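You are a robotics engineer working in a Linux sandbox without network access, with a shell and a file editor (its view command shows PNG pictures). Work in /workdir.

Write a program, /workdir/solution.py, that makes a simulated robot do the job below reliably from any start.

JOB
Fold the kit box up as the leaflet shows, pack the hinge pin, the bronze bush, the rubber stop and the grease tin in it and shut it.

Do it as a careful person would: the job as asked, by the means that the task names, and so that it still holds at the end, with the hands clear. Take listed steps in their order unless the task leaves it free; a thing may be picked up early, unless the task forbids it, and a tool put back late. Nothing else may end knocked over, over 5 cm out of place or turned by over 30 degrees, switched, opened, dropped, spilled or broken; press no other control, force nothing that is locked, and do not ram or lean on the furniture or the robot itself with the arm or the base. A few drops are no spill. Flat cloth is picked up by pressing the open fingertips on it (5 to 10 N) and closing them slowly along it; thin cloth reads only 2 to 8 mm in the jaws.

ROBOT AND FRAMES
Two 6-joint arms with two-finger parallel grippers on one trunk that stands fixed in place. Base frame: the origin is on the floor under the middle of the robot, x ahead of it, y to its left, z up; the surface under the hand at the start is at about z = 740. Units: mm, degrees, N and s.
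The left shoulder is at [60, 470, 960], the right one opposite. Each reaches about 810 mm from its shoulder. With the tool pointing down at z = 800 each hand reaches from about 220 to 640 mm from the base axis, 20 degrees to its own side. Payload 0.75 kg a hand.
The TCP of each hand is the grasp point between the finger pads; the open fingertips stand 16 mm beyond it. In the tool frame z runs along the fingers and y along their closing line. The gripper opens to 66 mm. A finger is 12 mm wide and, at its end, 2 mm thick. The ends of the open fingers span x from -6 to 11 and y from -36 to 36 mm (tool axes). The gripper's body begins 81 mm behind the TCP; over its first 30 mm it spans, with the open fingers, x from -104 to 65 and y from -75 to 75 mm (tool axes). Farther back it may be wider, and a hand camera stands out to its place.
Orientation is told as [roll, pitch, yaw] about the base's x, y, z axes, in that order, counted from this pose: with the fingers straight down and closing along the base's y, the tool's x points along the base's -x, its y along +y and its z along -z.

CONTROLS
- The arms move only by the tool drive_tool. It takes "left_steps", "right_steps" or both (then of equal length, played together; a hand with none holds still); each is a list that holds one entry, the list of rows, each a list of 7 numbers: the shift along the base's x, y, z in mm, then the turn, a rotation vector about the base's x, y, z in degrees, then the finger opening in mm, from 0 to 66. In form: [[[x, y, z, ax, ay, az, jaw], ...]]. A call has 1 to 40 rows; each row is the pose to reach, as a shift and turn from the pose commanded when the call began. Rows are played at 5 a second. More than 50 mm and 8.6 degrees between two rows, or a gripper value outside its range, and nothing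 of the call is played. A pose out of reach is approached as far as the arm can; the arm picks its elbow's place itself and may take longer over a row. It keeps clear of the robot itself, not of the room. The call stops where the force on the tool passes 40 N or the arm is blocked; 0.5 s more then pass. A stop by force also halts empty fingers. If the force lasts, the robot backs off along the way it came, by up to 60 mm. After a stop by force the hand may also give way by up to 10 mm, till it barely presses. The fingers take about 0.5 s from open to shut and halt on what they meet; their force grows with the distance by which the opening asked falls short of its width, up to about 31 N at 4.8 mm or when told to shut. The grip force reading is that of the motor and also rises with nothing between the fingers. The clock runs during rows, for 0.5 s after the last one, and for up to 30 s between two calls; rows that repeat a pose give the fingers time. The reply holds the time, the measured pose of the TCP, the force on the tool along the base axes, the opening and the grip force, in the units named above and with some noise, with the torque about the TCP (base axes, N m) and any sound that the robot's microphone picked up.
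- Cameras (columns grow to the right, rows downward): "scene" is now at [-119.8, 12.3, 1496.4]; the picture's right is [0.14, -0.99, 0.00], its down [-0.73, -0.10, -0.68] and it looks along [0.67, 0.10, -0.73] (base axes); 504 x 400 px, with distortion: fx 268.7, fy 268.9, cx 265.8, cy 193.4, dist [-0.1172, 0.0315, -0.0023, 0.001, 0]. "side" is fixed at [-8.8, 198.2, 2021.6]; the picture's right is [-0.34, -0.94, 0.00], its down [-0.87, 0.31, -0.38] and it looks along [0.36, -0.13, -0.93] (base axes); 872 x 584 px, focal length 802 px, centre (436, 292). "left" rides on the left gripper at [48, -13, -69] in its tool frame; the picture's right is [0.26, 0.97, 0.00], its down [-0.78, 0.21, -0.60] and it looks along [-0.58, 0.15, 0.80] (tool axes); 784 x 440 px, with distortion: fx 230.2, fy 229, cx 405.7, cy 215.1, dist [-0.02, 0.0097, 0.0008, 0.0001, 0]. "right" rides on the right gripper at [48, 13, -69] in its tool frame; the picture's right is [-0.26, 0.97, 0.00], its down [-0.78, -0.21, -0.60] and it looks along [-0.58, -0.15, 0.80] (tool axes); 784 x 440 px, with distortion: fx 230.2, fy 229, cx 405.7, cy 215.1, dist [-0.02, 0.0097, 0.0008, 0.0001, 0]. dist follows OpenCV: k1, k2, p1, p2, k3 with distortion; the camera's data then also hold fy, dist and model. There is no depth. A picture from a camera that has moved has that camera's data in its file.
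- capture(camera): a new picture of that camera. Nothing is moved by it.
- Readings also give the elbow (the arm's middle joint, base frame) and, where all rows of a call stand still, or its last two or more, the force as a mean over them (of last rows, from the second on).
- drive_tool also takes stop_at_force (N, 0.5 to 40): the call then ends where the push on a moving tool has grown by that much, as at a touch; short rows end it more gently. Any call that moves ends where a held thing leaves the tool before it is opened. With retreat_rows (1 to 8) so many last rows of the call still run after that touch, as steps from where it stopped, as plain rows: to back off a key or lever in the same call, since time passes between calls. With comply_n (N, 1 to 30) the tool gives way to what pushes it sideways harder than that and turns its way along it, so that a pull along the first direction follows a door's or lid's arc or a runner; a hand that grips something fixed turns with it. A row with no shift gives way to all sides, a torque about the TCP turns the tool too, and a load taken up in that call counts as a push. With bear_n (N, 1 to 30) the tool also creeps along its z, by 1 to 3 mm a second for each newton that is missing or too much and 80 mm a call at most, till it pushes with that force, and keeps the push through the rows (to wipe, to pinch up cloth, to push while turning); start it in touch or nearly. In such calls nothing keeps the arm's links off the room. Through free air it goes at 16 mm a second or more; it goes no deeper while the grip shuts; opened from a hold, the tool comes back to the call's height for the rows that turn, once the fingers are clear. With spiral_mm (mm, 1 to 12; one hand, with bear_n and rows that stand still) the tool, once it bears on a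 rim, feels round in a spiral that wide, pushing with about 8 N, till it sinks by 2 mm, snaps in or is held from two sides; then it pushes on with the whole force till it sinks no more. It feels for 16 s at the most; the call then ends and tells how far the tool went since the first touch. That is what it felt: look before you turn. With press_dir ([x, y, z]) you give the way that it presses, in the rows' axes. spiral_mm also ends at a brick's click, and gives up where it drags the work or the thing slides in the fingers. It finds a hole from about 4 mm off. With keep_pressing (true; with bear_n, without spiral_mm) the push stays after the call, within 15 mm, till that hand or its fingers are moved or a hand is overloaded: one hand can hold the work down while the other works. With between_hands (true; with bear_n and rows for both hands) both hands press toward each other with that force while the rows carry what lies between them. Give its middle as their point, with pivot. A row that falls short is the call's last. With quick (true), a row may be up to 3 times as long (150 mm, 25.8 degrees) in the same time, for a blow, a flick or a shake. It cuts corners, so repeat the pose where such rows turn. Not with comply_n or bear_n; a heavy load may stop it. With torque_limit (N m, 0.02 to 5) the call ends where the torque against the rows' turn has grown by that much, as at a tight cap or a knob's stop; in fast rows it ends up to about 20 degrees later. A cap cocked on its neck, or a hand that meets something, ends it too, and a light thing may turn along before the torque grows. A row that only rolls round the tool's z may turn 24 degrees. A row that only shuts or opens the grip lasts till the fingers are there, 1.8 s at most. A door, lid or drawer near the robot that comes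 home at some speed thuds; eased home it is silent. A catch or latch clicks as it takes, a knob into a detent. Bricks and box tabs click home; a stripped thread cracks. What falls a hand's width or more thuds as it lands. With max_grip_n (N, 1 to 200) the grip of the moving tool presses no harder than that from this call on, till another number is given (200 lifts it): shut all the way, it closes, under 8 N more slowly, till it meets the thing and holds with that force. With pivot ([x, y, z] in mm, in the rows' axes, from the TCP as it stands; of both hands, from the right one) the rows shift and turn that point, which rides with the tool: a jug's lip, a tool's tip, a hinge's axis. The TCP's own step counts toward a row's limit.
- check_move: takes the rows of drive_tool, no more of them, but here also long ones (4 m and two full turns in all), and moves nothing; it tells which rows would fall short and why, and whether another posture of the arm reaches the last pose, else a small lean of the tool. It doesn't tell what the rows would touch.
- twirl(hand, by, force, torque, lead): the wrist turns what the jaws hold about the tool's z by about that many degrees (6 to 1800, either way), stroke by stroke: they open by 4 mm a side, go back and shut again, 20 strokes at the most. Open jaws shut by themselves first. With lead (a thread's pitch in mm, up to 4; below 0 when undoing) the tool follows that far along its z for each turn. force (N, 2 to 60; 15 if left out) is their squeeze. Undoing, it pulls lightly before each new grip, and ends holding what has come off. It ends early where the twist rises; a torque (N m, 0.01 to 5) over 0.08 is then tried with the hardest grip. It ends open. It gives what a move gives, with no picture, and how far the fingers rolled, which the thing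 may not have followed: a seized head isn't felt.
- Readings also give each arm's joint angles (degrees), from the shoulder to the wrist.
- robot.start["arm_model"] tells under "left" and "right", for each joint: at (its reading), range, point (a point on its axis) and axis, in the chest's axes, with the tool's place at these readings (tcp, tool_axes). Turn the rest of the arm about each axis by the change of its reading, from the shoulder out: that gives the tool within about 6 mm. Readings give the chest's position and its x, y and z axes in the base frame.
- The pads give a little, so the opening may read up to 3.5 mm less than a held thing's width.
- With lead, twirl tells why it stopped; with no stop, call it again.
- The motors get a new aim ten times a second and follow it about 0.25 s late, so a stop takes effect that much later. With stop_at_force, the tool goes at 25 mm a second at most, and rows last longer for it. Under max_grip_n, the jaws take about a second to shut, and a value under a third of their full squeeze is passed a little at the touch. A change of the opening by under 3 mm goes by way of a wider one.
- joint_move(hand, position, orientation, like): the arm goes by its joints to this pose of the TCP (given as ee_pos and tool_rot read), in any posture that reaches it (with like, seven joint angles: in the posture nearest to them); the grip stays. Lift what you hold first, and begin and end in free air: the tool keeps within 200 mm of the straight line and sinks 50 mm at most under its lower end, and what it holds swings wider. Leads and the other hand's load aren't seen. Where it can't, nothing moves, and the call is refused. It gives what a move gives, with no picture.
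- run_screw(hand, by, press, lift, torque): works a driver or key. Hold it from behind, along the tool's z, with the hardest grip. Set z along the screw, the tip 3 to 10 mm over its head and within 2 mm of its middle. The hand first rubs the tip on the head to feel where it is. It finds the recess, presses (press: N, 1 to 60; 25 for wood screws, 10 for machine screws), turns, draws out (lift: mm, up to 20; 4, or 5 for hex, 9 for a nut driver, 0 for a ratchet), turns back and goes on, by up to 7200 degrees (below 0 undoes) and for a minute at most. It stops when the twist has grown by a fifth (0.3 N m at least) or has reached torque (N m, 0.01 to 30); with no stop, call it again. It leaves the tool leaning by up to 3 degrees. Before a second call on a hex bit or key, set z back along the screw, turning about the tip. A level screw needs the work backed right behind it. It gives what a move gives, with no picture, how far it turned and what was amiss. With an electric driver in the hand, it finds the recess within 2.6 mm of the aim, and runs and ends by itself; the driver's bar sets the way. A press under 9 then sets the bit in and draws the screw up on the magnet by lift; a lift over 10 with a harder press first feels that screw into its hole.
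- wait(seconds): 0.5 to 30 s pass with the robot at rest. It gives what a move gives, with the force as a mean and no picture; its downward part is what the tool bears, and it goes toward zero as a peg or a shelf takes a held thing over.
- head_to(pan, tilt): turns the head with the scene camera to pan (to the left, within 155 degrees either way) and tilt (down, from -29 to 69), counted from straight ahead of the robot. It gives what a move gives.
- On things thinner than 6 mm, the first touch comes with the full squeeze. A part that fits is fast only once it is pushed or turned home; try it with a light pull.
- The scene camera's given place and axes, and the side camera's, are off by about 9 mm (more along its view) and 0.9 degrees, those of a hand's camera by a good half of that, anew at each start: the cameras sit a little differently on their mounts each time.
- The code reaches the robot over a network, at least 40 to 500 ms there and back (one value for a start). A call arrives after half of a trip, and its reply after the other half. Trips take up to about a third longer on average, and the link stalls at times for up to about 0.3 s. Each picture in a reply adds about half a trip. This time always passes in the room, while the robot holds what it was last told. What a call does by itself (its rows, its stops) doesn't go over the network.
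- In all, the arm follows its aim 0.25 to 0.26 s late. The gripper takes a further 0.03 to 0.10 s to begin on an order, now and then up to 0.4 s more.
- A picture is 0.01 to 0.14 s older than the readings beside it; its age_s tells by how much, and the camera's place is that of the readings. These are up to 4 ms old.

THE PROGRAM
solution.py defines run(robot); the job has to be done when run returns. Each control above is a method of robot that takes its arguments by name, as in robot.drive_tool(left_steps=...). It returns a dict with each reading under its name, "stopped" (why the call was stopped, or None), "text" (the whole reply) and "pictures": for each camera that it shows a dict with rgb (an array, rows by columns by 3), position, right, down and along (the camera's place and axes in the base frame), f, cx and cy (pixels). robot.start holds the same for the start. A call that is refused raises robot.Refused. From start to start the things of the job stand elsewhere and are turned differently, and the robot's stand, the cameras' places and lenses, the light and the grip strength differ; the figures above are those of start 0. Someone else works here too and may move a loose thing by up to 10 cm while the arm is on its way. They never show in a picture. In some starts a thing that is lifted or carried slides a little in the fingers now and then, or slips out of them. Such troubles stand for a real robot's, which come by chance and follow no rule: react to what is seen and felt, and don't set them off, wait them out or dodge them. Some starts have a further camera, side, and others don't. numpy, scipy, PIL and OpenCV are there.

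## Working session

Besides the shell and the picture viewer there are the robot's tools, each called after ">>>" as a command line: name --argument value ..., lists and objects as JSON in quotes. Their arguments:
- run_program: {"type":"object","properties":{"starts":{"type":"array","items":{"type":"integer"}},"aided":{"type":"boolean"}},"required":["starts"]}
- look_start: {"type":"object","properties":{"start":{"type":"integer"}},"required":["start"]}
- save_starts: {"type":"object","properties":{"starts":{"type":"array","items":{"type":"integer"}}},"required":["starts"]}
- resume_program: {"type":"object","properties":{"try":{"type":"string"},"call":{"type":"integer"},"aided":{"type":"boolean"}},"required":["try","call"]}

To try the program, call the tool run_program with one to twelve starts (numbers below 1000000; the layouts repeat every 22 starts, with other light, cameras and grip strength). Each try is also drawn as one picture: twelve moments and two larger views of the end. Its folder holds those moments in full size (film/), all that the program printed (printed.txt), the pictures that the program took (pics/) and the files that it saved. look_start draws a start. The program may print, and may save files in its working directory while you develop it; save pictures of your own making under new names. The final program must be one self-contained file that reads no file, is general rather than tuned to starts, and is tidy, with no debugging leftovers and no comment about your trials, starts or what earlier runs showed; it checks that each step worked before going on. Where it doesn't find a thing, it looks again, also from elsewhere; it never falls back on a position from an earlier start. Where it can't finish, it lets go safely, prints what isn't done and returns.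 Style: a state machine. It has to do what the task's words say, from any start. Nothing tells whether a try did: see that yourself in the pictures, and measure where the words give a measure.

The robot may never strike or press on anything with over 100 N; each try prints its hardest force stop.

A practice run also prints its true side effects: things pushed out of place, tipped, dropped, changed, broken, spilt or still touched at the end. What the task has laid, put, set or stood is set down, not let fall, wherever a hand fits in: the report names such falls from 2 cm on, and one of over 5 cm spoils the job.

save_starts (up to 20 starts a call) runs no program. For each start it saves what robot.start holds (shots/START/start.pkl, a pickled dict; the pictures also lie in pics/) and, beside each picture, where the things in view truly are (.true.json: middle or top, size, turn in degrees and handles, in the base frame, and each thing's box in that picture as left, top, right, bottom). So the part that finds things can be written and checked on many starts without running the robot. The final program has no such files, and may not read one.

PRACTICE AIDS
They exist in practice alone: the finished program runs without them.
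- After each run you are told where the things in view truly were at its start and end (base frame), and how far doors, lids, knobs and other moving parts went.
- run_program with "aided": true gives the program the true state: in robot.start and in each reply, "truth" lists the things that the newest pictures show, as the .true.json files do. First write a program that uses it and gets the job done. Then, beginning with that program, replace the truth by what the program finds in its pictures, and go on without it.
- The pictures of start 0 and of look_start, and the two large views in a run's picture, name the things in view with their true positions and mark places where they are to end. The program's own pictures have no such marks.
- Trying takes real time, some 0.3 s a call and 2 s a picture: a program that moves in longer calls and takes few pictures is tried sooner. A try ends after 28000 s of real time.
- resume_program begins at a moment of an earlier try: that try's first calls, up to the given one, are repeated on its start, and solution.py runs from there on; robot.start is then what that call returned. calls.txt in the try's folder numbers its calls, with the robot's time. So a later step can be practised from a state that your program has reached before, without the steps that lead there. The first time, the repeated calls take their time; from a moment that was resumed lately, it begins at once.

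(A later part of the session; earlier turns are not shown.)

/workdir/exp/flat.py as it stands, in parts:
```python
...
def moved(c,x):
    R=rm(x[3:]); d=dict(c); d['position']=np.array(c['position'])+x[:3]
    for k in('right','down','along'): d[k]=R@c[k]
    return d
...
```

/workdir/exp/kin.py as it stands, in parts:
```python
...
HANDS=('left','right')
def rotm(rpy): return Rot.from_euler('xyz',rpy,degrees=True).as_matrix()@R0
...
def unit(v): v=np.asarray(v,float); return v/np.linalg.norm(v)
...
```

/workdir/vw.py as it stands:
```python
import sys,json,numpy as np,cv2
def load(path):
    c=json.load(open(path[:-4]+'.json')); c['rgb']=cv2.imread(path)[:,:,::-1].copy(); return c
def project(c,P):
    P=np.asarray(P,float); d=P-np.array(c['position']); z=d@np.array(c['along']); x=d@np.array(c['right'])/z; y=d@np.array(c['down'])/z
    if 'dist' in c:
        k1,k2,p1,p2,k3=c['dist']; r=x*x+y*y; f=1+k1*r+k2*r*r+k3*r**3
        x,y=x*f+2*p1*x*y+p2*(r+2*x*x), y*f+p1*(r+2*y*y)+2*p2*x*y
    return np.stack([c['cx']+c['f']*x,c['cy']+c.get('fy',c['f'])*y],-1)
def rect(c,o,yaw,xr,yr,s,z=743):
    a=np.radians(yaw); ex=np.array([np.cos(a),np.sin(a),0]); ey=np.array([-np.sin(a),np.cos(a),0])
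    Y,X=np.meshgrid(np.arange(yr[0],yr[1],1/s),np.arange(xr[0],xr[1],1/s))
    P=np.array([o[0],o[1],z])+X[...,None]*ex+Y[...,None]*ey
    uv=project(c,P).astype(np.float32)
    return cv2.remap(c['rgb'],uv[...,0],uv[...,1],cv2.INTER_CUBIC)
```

>>> run_program --starts '[10]' --aided true

```text
start 10: the program ran to its end; ended at 161 s after 95 calls; force stops 0; side effects: none; picture: runs/005_start10/film.png
truly, at the start (base frame, mm): kit box middle [398.0, -78.0, 741.0], turned -6.0 degrees; hinge pin middle [347.0, -432.0, 750.0], turned -134.0 degrees; kit box inside top [398.0, -76.0, 743.0], turned -6.0 degrees; bronze bush middle [675.0, -194.0, 750.0], turned -173.0 degrees; rubber stop middle [344.0, 301.0, 750.0], turned -116.0 degrees; grease tin middle [472.0, 345.0, 750.0], turned 21.0 degrees; kit box left lid wing middle [314.0, 132.0, 741.0], turned to 0.0 degrees (shut 90.0, open 0.0); kit box lid middle [419.0, 118.0, 741.0], turned to 0.0 degrees (shut 90.0, open 0.0); kit box left back ear middle [293.0, 34.0, 741.0], turned to 0.0 degrees (shut 90.0, open 0.0); kit box back wall middle [409.0, 23.0, 741.0], turned to -0.0 degrees (shut 90.0, open 0.0); kit box lid flap middle [428.0, 209.0, 741.0], turned to 0.0 degrees (shut 90.0, open 0.0); kit box left front ear middle [272.0, -168.0, 741.0], turned to -0.0 degrees (shut 90.0, open 0.0); kit box front wall middle [388.0, -179.0, 741.0], turned to -0.0 degrees (shut 90.0, open 0.0); kit box wall top middle [385.0, -206.0, 741.0], turned to -0.0 degrees (shut 90.0, open 0.0); kit box left side middle [283.0, -66.0, 741.0], turned to 0.0 degrees (shut 90.0, open 0.0); kit box inner wall middle [382.0, -234.0, 741.0], turned to -0.0 degrees (shut 90.0, open 0.0)
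truly, at the end (base frame, mm): kit box middle [399.0, -75.0, 741.0], turned -6.0 degrees; hinge pin middle [347.0, -432.0, 750.0], turned -134.0 degrees; kit box inside top [399.0, -74.0, 743.0], turned -6.0 degrees; bronze bush middle [675.0, -194.0, 750.0], turned -173.0 degrees; rubber stop middle [344.0, 301.0, 750.0], turned -116.0 degrees; grease tin middle [472.0, 345.0, 750.0], turned 21.0 degrees; kit box front wall middle [388.0, -176.0, 742.0], turned to 0.1 degrees (shut 90.0, open 0.0); kit box back wall middle [410.0, 25.0, 741.0], turned to 0.0 degrees (shut 90.0, open 0.0); kit box left side middle [284.0, -63.0, 742.0], turned to 0.1 degrees (shut 90.0, open 0.0); kit box wall top middle [386.0, -204.0, 742.0], turned to -0.0 degrees (shut 90.0, open 0.0); kit box right side middle [515.0, -88.0, 742.0], turned to 0.0 degrees (shut 90.0, open 0.0); kit box inner wall middle [383.0, -231.0, 742.0], turned to -0.0 degrees (shut 90.0, open 0.0); kit box left front ear middle [273.0, -165.0, 742.0], turned to 0.1 degrees (shut 90.0, open 0.0); kit box right front ear middle [504.0, -189.0, 742.0], turned to 0.1 degrees (shut 90.0, open 0.0); kit box left back ear middle [295.0, 37.0, 742.0], turned to 0.0 degrees (shut 90.0, open 0.0); kit box right back ear middle [525.0, 13.0, 742.0], turned to 0.0 degrees (shut 90.0, open 0.0)
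truly, parts that move: kit box left lid wing turns from 90 (shut) to 0 (open) degrees: 0 at the start, 0 to 0 on the way, 0 at the end; kit box lid turns from 90 (shut) to 0 (open) degrees: 0 at the start, 0 to 0 on the way, 0 at the end; kit box left back ear turns from 90 (shut) to 0 (open) degrees: 0 at the start, 0 to 0 on the way, 0 at the end; kit box back wall turns from 90 (shut) to 0 (open) degrees: -0 at the start, -0 to 0.1 on the way, 0 at the end; kit box lid flap turns from 90 (shut) to 0 (open) degrees: 0 at the start, 0 to 0 on the way, 0 at the end; kit box left front ear turns from 90 (shut) to 0 (open) degrees: -0 at the start, -0 to 0.1 on the way, 0.1 at the end; kit box front wall turns from 90 (shut) to 0 (open) degrees: -0 at the start, -0 to 0.1 on the way, 0.1 at the end; kit box wall top turns from 90 (shut) to 0 (open) degrees: -0 at the start, -0 to -0 on the way, -0 at the end
.2 dq [ 0.53  0.16 -0.22 -1.67 -0.63  1.87] p [397.9 151.9 860.4] dp [ 2.1 -1.9 -0.4] F [-0.02, 0.18, 0.54]
wait r 98.2 dq [ 0.51 -0.18  0.44  0.49 -2.18  0.05] p [ 397.2 -151.7  859.7] dp [2.8 1.7 0.3] F [-0.7, -0.67, 0.2]
wait l 102.9 dq [ 0.53  0.16 -0.22 -1.67 -0.63  1.77] p [397.9 151.9 860.3] dp [ 2.1 -1.9 -0.3] F [-0.19, 0.1, 0.42]
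wait r 102.9 dq [ 0.51 -0.18  0.44  0.49 -2.18  0.05] p [ 397.2 -151.6  859.7] dp [2.8 1.6 0.3] F [-0.55, -0.62, 0.28]
z780 r 139.5 dq [ 0.5   0.31 -0.8  -1.78 -0.31  1.72] p [397.1 -84.8 778.3] dp [2.9 4.8 1.7] F [-2.95, -3.64, 1.41]
z775 r 140.9 dq [ 0.5   0.61 -0.76 -1.77 -0.14  1.81] p [398.3 -83.5 776.6] dp [ 1.7  3.5 -1.6] F [-1.24, -1.28, 2.95]
z770 r 142.2 dq [ 0.5   0.81 -0.75 -1.86 -0.26  1.8 ] p [398.3 -83.4 772.9] dp [ 1.7  3.4 -2.9] F [-1.2, -1.84, 3.06]
z765 r 143.6 dq [ 0.5   0.73 -0.84 -1.85 -0.28  1.79] p [398.3 -83.3 767.3] dp [ 1.7  3.3 -2.3] F [-1.31, -1.21, 3.49]
z760 r 144.9 dq [ 0.5   0.75 -0.86 -1.94 -0.29  1.78] p [398.4 -83.4 762.9] dp [ 1.6  3.4 -2.9] F [-0.78, -1.21, 3.25]
z755 r 146.2 dq [ 0.5   1.08 -0.89 -1.93 -0.29  1.87] p [398.5 -82.9 760.1] dp [ 1.5  2.9 -5.1] F [-2.77, -3.17, 7.17]
z750 r 147.6 dq [ 0.5   1.62 -0.94 -2.02 -0.48  1.96] p [399.5 -82.  760. ] dp [  0.5   2.  -10. ] F [-5.84, -6.08, 13.87]
z745 r 148.9 dq [ 0.5   2.06 -0.8  -2.02 -0.66  1.94] p [400.8 -80.4 759.8] dp [ -0.8   0.4 -14.8] F [-8.61, -9.68, 20.1]
z740 r 150.3 dq [ 0.5   2.61 -0.58 -2.11 -0.63  2.03] p [402.9 -78.2 759.8] dp [ -2.9  -1.8 -19.8] F [-9.41, -10.83, 23.94]
z735 r 151.7 dq [ 0.5   3.17 -0.67 -2.2  -0.7   2.02] p [404.2 -76.7 759.8] dp [ -4.2  -3.3 -24.8] F [-10.79, -12.24, 28.11]
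z730 r 153.2 dq [ 0.5   3.64 -0.58 -2.19 -0.85  2.01] p [405.3 -75.2 759.7] dp [ -5.3  -4.8 -29.7] F [-12.04, -14.13, 31.26]
z740 r 154.5 dq [ 0.5   2.41 -0.38 -2.21  0.17  2.03] p [405.1 -75.1 759.9] dp [ -5.1  -4.9 -19.9] F [-3.16, -4.23, 19.41]
z750 r 155.8 dq [ 0.5   1.12 -0.24 -2.22  0.62  2.06] p [403.5 -76.3 760.2] dp [ -3.5  -3.7 -10.2] F [1.67, 0.76, 6.83]
z760 r 157.2 dq [ 0.5   0.05 -0.16 -2.14  0.31  2.18] p [400.3 -79.9 760.2] dp [-0.3 -0.1 -0.2] F [6.88, 7.54, -0.13]
z770 r 158.6 dq [ 0.5  -0.69 -0.65 -2.06  0.04  2.2 ] p [395.6 -84.7 760.9] dp [4.4 4.7 9.1] F [7.83, 7.83, -5.41]
z780 r 159.9 dq [ 0.4  -0.79 -0.8  -1.98 -0.01  2.12] p [394.8 -85.4 769.5] dp [ 5.2  5.4 10.5] F [6.36, 6.16, -5.5]
z790 r 161.2 dq [ 0.4  -0.76 -0.91 -1.99  0.08  2.04] p [394.6 -85.5 779.1] dp [ 5.4  5.5 10.9] F [5.39, 5.37, -5.42]
```

```bash
cd /workdir; cat > exp/a2.py <<'EOF'
from flat import *
import re
for h in 'lr':
  for j in range(6):
    print(h,j,[float(re.search(r'dq \[(.*?)\]',l).group(1).split()[j]) for l in open('runs/005_start10/printed.txt') if re.match(f'j{j} \\S+ {h} ',l)])
L=pickle.load(open('runs/005_start10/log.pkl','rb')); ims=[r['pictures']['left']['rgb'] for r in L if r['tag'].startswith('cap left')]
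g=lambda im:(255*(im/255.)**.5).astype(np.uint8)[:,:,::-1]
cv2.imwrite('pics/a.png',np.vstack([np.hstack([g(x)[:,150:700] for x in ims[i:i+3]]) for i in (0,3)]))
for i,r in enumerate(L):
    for l in r['text'].split('\n'):
        if not l.startswith(('t:','left_','right_','chest','head','taken','left joints allow','right joints allow')): print(i,l[:200])
EOF
python3 exp/a2.py; grep -E "^(j1 4|j1 0|j2 4|wait|base)" runs/005_start10/printed.txt
```

```text
l 0 [0.73, 0.33, 0.33, 0.63, 0.33, 0.23, 0.33, 0.23, 0.63]
l 1 [0.66, -0.94, -1.04, 0.36, -0.14, -0.64, -0.94, -0.74, 0.46]
l 2 [-0.12, -0.42, -0.62, 0.28, -0.22, -0.32, -0.52, -0.62, 0.38]
l 3 [-1.37, -1.87, -1.57, -1.17, -1.47, -1.67, -1.77, -2.27, -1.67]
l 4 [-0.43, -0.83, -0.73, -0.53, -0.43, -0.63, -0.73, -1.03, -0.33]
l 5 [1.67, 1.07, 0.87, 2.17, 1.57, 1.37, 1.07, 0.87, 1.87]
r 0 [0.71, 0.31, 0.41, 0.71, 0.21, 0.31, 0.31, 0.41, 0.71]
r 1 [0.52, -0.88, -1.08, 0.12, -0.38, -0.88, -1.08, -0.88, 0.42]
r 2 [0.24, -0.16, -0.26, 0.64, 0.14, -0.36, -0.46, -0.36, 0.84]
r 3 [-0.01, -0.71, -0.21, 0.49, -0.21, 0.39, -0.21, -0.51, -0.01]
r 4 [-1.78, -2.08, -2.58, -1.98, -2.48, -2.28, -1.98, -2.48, -2.18]
r 5 [0.55, -0.15, -0.85, -0.15, -0.55, -0.35, -0.85, -0.45, 0.05]
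base l 6.7 dq [ 0.23  0.56  0.28 -1.47 -0.83  0.97] p [398.5 148.4 865.4] dp [ 1.5  1.6 -5.4] F [0.24, -1.12, 3.22]
base r 6.7 dq [ 0.31  0.02  0.74  0.39 -1.98 -0.45] p [ 398.5 -149.   863.6] dp [ 1.5 -1.  -3.6] F [1.47, 1.54, 3.83]
j1 4 l 21.9 dq [ 0.63  0.66 -0.22 -1.67 -0.53  1.47] p [393.1 156.7 831.4] dp [ 0.98 -1.15 -3.73] F [-0.72, 1.12, 2.79]
j1 4 r 21.9 dq [ 0.61  0.52  0.44  0.59 -1.98 -0.55] p [ 393.1 -156.   833.9] dp [ 0.1  1.6 -5.7] F [0.29, -0.98, 2.37]
j1 0 l 23.6 dq [ 0.63 -0.94 -0.22 -1.57 -0.63  1.47] p [396.7 154.  851.4] dp [ 3.3 -4.   8.6] F [3.35, -2.95, -4.36]
j1 0 r 23.6 dq [ 0.61 -0.88  0.44  0.29 -1.98 -0.25] p [ 397.6 -152.3  855. ] dp [2.4 2.3 5. ] F [7.97, 4.38, -4.14]
j1 0 l 26.8 dq [ 0.53  0.36 -0.22 -1.57 -0.53  1.37] p [398.3 151.4 861.6] dp [ 1.7 -1.4 -1.6] F [-3.71, 4.05, 1.68]
j1 0 r 26.8 dq [ 0.61  0.12  0.44  0.09 -2.18 -0.05] p [ 398.1 -151.   863.1] dp [ 1.9  1.  -3.1] F [-2.11, -1.39, 2.81]
j1 0 l 33.6 dq [ 0.53  0.46 -0.12 -1.37 -0.53  1.27] p [398.9 151.4 862.4] dp [ 1.1 -1.4 -2.4] F [-1.61, 1.95, 2.28]
j1 0 r 33.6 dq [ 0.61  0.42  0.34 -0.11 -2.18  0.25] p [ 398.2 -150.8  864.9] dp [ 1.8  0.8 -4.9] F [0.58, 0.72, 2.53]
j2 4 l 35.4 dq [ 0.43  0.36 -0.12 -1.47 -0.33  1.27] p [380.3 167.4 842.9] dp [ 1.32 -0.18 -2.41] F [3.01, -3.03, 1.21]
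j2 4 r 35.4 dq [ 0.61  0.32  0.24  0.09 -1.98 -0.15] p [ 376.5 -165.3  843.8] dp [ 1.65  1.16 -4.02] F [3.35, 1.56, 1.75]
wait l 93.4 dq [ 0.53  0.26 -0.22 -1.67 -0.63  1.87] p [397.9 151.9 860.4] dp [ 2.1 -1.9 -0.4] F [-0.14, -0.02, 0.53]
wait r 93.4 dq [ 0.51 -0.18  0.44  0.49 -2.18  0.05] p [ 397.2 -151.8  859.7] dp [2.8 1.8 0.3] F [-0.96, -0.84, 0.45]
wait l 98.2 dq [ 0.53  0.16 -0.22 -1.67 -0.63  1.87] p [397.9 151.9 860.4] dp [ 2.1 -1.9 -0.4] F [-0.02, 0.18, 0.54]
wait r 98.2 dq [ 0.51 -0.18  0.44  0.49 -2.18  0.05] p [ 397.2 -151.7  859.7] dp [2.8 1.7 0.3] F [-0.7, -0.67, 0.2]
wait l 102.9 dq [ 0.53  0.16 -0.22 -1.67 -0.63  1.77] p [397.9 151.9 860.3] dp [ 2.1 -1.9 -0.3] F [-0.19, 0.1, 0.42]
wait r 102.9 dq [ 0.51 -0.18  0.44  0.49 -2.18  0.05] p [ 397.2 -151.6  859.7] dp [2.8 1.6 0.3] F [-0.55, -0.62, 0.28]
```

View /workdir/pics/a.png

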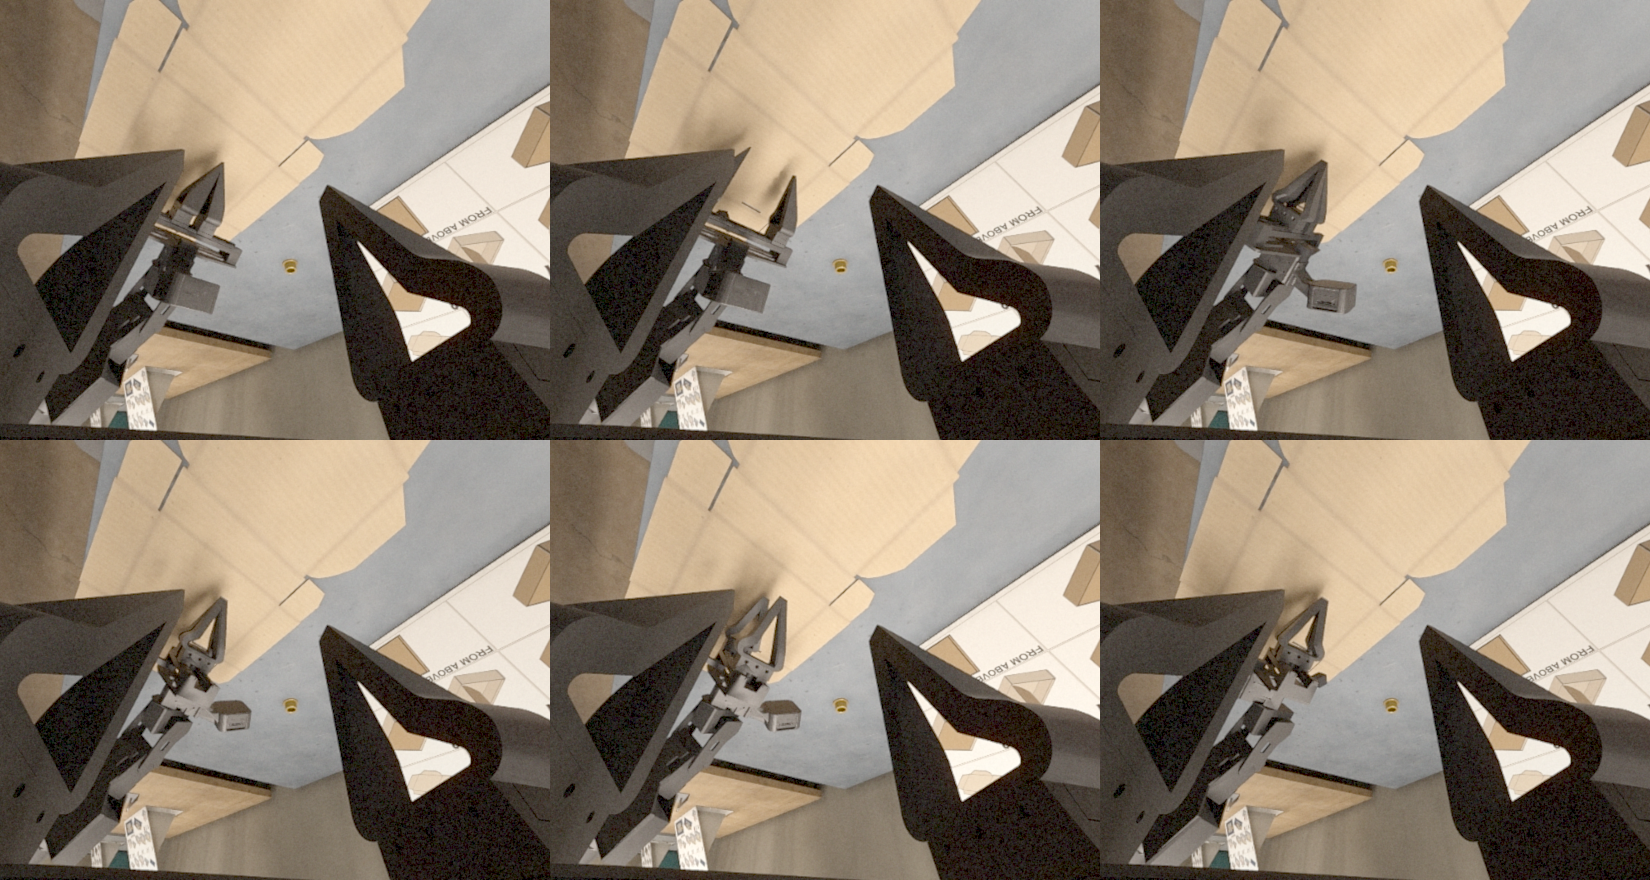

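```bash
cd /workdir; cat > exp/tips.py <<'EOF'
from flat import *
np.set_printoptions(suppress=True,linewidth=200,precision=2)
def toolcam(c,r,h):
    R=rotm(r[h+'_tool_rot']); d=dict(c); d['position']=R.T@(c['position']-r[h+'_ee_pos'])
    for k in('right','down','along'): d[k]=R.T@c[k]
    d['L']=cv2.GaussianBlur(c['rgb'].astype(np.float32).mean(2),(0,0),.8); d['jaw']=r[h+'_opening']; return d
groups=[]
for s in (0,6,9):
    L=pickle.load(open(f'runs/004_start{s}/log.pkl','rb'))
    for h in HANDS: groups.append([toolcam(r['pictures'][h],L[i-1],h) for i,r in enumerate(L) if r['tag'].startswith('cap '+h)][:11])
for s in range(22):
    st=pickle.load(open(f'shots/{s}/start.pkl','rb'))
    if s not in(0,6,9):
        for h in HANDS: groups.append([toolcam(st['pictures'][h],st,h)])
def pts(m,jaw):
    A=[m[0],m[1],-10];B=[m[2],m[3],16];C=[m[2],m[4],16];D=[m[5],m[4],16];E=[m[6],m[7],-20]; P=[];T=[]
    for sg in(1,-1):
        for a,b,n in((A,B,10),(C,D,6),(D,E,10)):
            a=(np.array(a)+[0,jaw/2,0])*[1,sg,1]; b=(np.array(b)+[0,jaw/2,0])*[1,sg,1]
            for t in np.linspace(.15,.85,n): P.append(a+(b-a)*t); T.append(unit(b-a)*sg)
    return np.array(P),np.array(T)
m=np.array([16,8,7.6,1,0,-2.2,-10,0.]); X=np.zeros((len(groups),6))
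def meas(c,x,m,rng):
    P,T=pts(m,c['jaw']); cc=moved(c,x); uv=project(cc,P); t=project(cc,P+T*.1)-uv; n=np.c_[-t[:,1],t[:,0]]; n/=np.linalg.norm(n,axis=1)[:,None]
    s=np.arange(-rng-1,rng+1.1,.25); q=uv[:,None]+n[:,None]*s[:,None]; l=map_coordinates(c['L'],[q[...,1],q[...,0]],order=1,mode='nearest')
    g=(l[:,8:]-l[:,:-8])*(l[:,:-8]<50); k=g.argmax(1); return uv+n*s[4:-4][k][:,None],n*(g.max(1)>8)[:,None]
for gi,g in enumerate(groups):
    c=g[0]; P,T=pts(m,c['jaw']); G=np.stack(np.meshgrid(*[np.arange(-14,14.1,1.)]*3),-1).reshape(-1,1,3)
    uv=project(c,P-G); t=project(c,P+T*.1)-project(c,P); n=np.c_[-t[:,1],t[:,0]]; n/=np.linalg.norm(n,axis=1)[:,None]
    f=lambda q:map_coordinates(np.log(np.clip(c['L'],10,60)),[q[...,1],q[...,0]],order=0,mode='nearest')
    X[gi,:3]=G[(f(uv+4*n)-f(uv-4*n)).sum(1).argmax(),0]
for rng in(14,8,5,3,3):
    M=[[meas(c,x,m,rng) for c in g] for g,x in zip(groups,X)]
    def gres(gi,x,m): return np.concatenate([((project(moved(c,x),pts(m,c['jaw'])[0])-t)*n).sum(1)/.5 for c,(t,n) in zip(groups[gi],M[gi])]+[x[:3]/4,x[3:]/.35])
    for it in range(3):
        N=8+X.size; H=np.eye(N)*1e-6; b=np.zeros(N); meds=[]
        for gi in range(len(groups)):
            v=np.r_[m,X[gi]]; r=gres(gi,v[8:],v[:8]); J=np.array([(gres(gi,(v+e)[8:],(v+e)[:8])-r)/1e-3 for e in np.eye(14)*1e-3]).T
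            w=1/(1+(r/max(1,rng/2))**2); w[-6:]=1; ix=np.r_[:8,8+gi*6:14+gi*6]; H[np.ix_(ix,ix)]+=J.T@(J*w[:,None]); b[ix]+=J.T@(w*r); meds.append(np.median(abs(r))*.5)
        d=-np.linalg.solve(H,b); m=m+d[:8]; X+=d[8:].reshape(-1,6)
    print(m)
print(np.array(meds)); print(X[:6]); print(X.mean(0),X.std(0))
EOF
python3 exp/tips.py
```

```text
[ 14.59  11.77   8.92   1.28   0.11  -0.97 -13.43   3.32]
[ 14.3   12.35   9.11   0.75   0.05  -1.01 -13.46   3.34]
[ 14.33  12.32   9.15   0.72   0.04  -1.   -13.42   3.32]
[ 14.33  12.4    9.16   0.77   0.03  -0.97 -13.35   3.27]
[ 14.31  12.48   9.15   0.85   0.01  -0.94 -13.38   3.27]
[0.29 0.58 0.27 0.6  0.49 0.26 0.18 0.18 0.24 0.22 0.15 0.07 0.22 0.11 0.22 0.21 0.24 0.07 0.22 0.03 0.23 0.08 0.01 0.19 0.2  0.21 0.12 0.2  0.17 0.2  0.23 0.13 0.21 0.23 0.2  0.2  0.24 0.23 0.09
 0.15 0.11 0.22 0.07 0.23]
[[-1.1  -1.26  5.86 -0.04 -0.61 -0.03]
 [ 4.99 -9.46  4.02 -0.86  0.31 -1.11]
 [ 2.76  0.6   5.   -0.16  0.33  0.05]
 [ 6.59  8.22 -6.06  1.04  0.45  0.64]
 [-1.4   3.49 -0.13  0.45 -0.12 -0.02]
 [-4.17  1.62 -0.95  0.08  0.17  0.02]]
[ 0.   -0.37  0.85  0.03 -0.01 -0.11] [3.63 3.42 5.27 0.32 0.23 0.36]
```

```bash
cd /workdir; cat >> exp/tips.py <<'EOF'
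for gi in (1,3):
  for c,(t,n) in zip(groups[gi],M[gi]):
    e=((project(moved(c,X[gi]),pts(m,c['jaw'])[0])-t)*n).sum(1); print(gi,c['jaw'],np.array([np.median(x) for x in np.split(e,[10,16,26,36,42])]))
EOF
python3 exp/tips.py | tail -22
```

```text
1 66.0 [-0.27 -1.02 -0.99 -0.22  0.73  0.75]
1 66.0 [ 1.1  -0.01 -1.24  1.77 -0.01 -0.24]
1 40.0 [-0.1  -0.77 -1.01 -0.36  0.77  1.17]
1 20.0 [-1.31 -0.5  -0.52 -1.74  0.3   1.56]
1 0.0 [ 2.23  0.    0.    0.25  0.   -0.21]
1 65.8 [ 0.22 -0.01 -0.74  0.52  0.23  0.26]
1 65.8 [-1.27  0.99  0.76 -0.22 -0.64 -0.22]
1 65.8 [-0.9   0.49  0.01  0.03 -0.01  0.12]
1 39.8 [ 1.65  1.36  0.36  2.51 -0.98 -1.08]
1 19.8 [-0.93  1.38  1.24  0.26 -0.96 -0.44]
1 0.0 [-0.52 -0.87  0.    2.26  0.   -2.91]
3 66.0 [-0.25  1.15  1.27  0.22 -1.12 -1.28]
3 66.0 [-0.01  2.03  1.89  0.72 -1.62 -1.78]
3 40.0 [-1.86  2.55  1.27  0.22 -2.08 -1.76]
3 20.0 [-0.6  -0.43  0.04 -0.16  0.2   0.26]
3 0.0 [1.79 0.   0.   2.35 0.   0.  ]
3 66.0 [-0.39 -0.22  0.27 -1.03 -0.37  0.46]
3 66.0 [ 0.73 -1.72 -1.48 -0.78  0.63  1.33]
3 66.0 [ 0.98  0.15  0.02  0.22 -1.   -0.56]
3 40.0 [-0.86 -0.95 -0.35 -1.78  0.17  1.1 ]
3 20.0 [ 0.27 -0.81 -0.47  0.22  0.7   0.63]
3 0.0 [0.28 0.   0.   0.1  0.   0.  ]
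```

```bash
cd /workdir; python3 - <<'EOF'
s=open('exp/tips.py').read()
s=s.replace("def pts(","""for k in('position','right','down','along'):
    for i in (0,1):
        v=np.mean([g[0][k] for g in groups[6+i::2]],0); print(k,i,v.round(4).tolist())
        for g in groups[i::2]:
            for c in g: c[k]=v
def pts(""").replace("for gi in (1,3):","for gi in ():")
open('exp/tips.py','w').write(s)
EOF
python3 exp/tips.py
```

```text
position 0 [47.744, -12.6718, -69.4212]
position 1 [47.7002, 12.4137, -69.9439]
right 0 [0.2561, 0.9666, -0.0003]
right 1 [-0.256, 0.9667, -0.0005]
down 0 [-0.7758, 0.2054, -0.5966]
down 1 [-0.7758, -0.2058, -0.5965]
along 0 [-0.5766, 0.1531, 0.8025]
along 1 [-0.5767, -0.1523, 0.8026]
[ 14.84  11.08   9.06   1.02   0.02  -0.8  -13.09   3.13]
[ 14.65  11.46   9.28   0.44  -0.01  -0.89 -12.95   3.04]
[ 14.63  11.45   9.3    0.35   0.01  -0.94 -12.99   3.07]
[ 14.61  11.44   9.27   0.37   0.04  -0.98 -13.06   3.12]
[ 14.62  11.45   9.28   0.37   0.03  -0.97 -13.05   3.11]
[0.23 0.25 0.21 0.24 0.24 0.23 0.22 0.22 0.25 0.24 0.18 0.12 0.2  0.22 0.2  0.17 0.22 0.16 0.19 0.07 0.24 0.02 0.1  0.23 0.08 0.08 0.23 0.23 0.21 0.12 0.15 0.05 0.24 0.22 0.2  0.22 0.21 0.21 0.09
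 0.04 0.22 0.15 0.07 0.18]
[[-1.25 -1.64  5.57 -0.18 -0.32 -0.09]
 [ 5.11 -7.13  4.44  0.19  0.32 -0.22]
 [ 2.8   0.91  4.23  0.13  0.39 -0.05]
 [ 7.38  5.44 -7.39 -0.11  0.55 -0.28]
 [-1.81  4.21  0.97  0.67 -0.09  0.36]
 [-3.93  0.94 -0.78  0.01  0.17  0.03]]
[ 0.   -0.38  0.8   0.04  0.   -0.1 ] [3.6  3.13 5.3  0.25 0.21 0.33]
```

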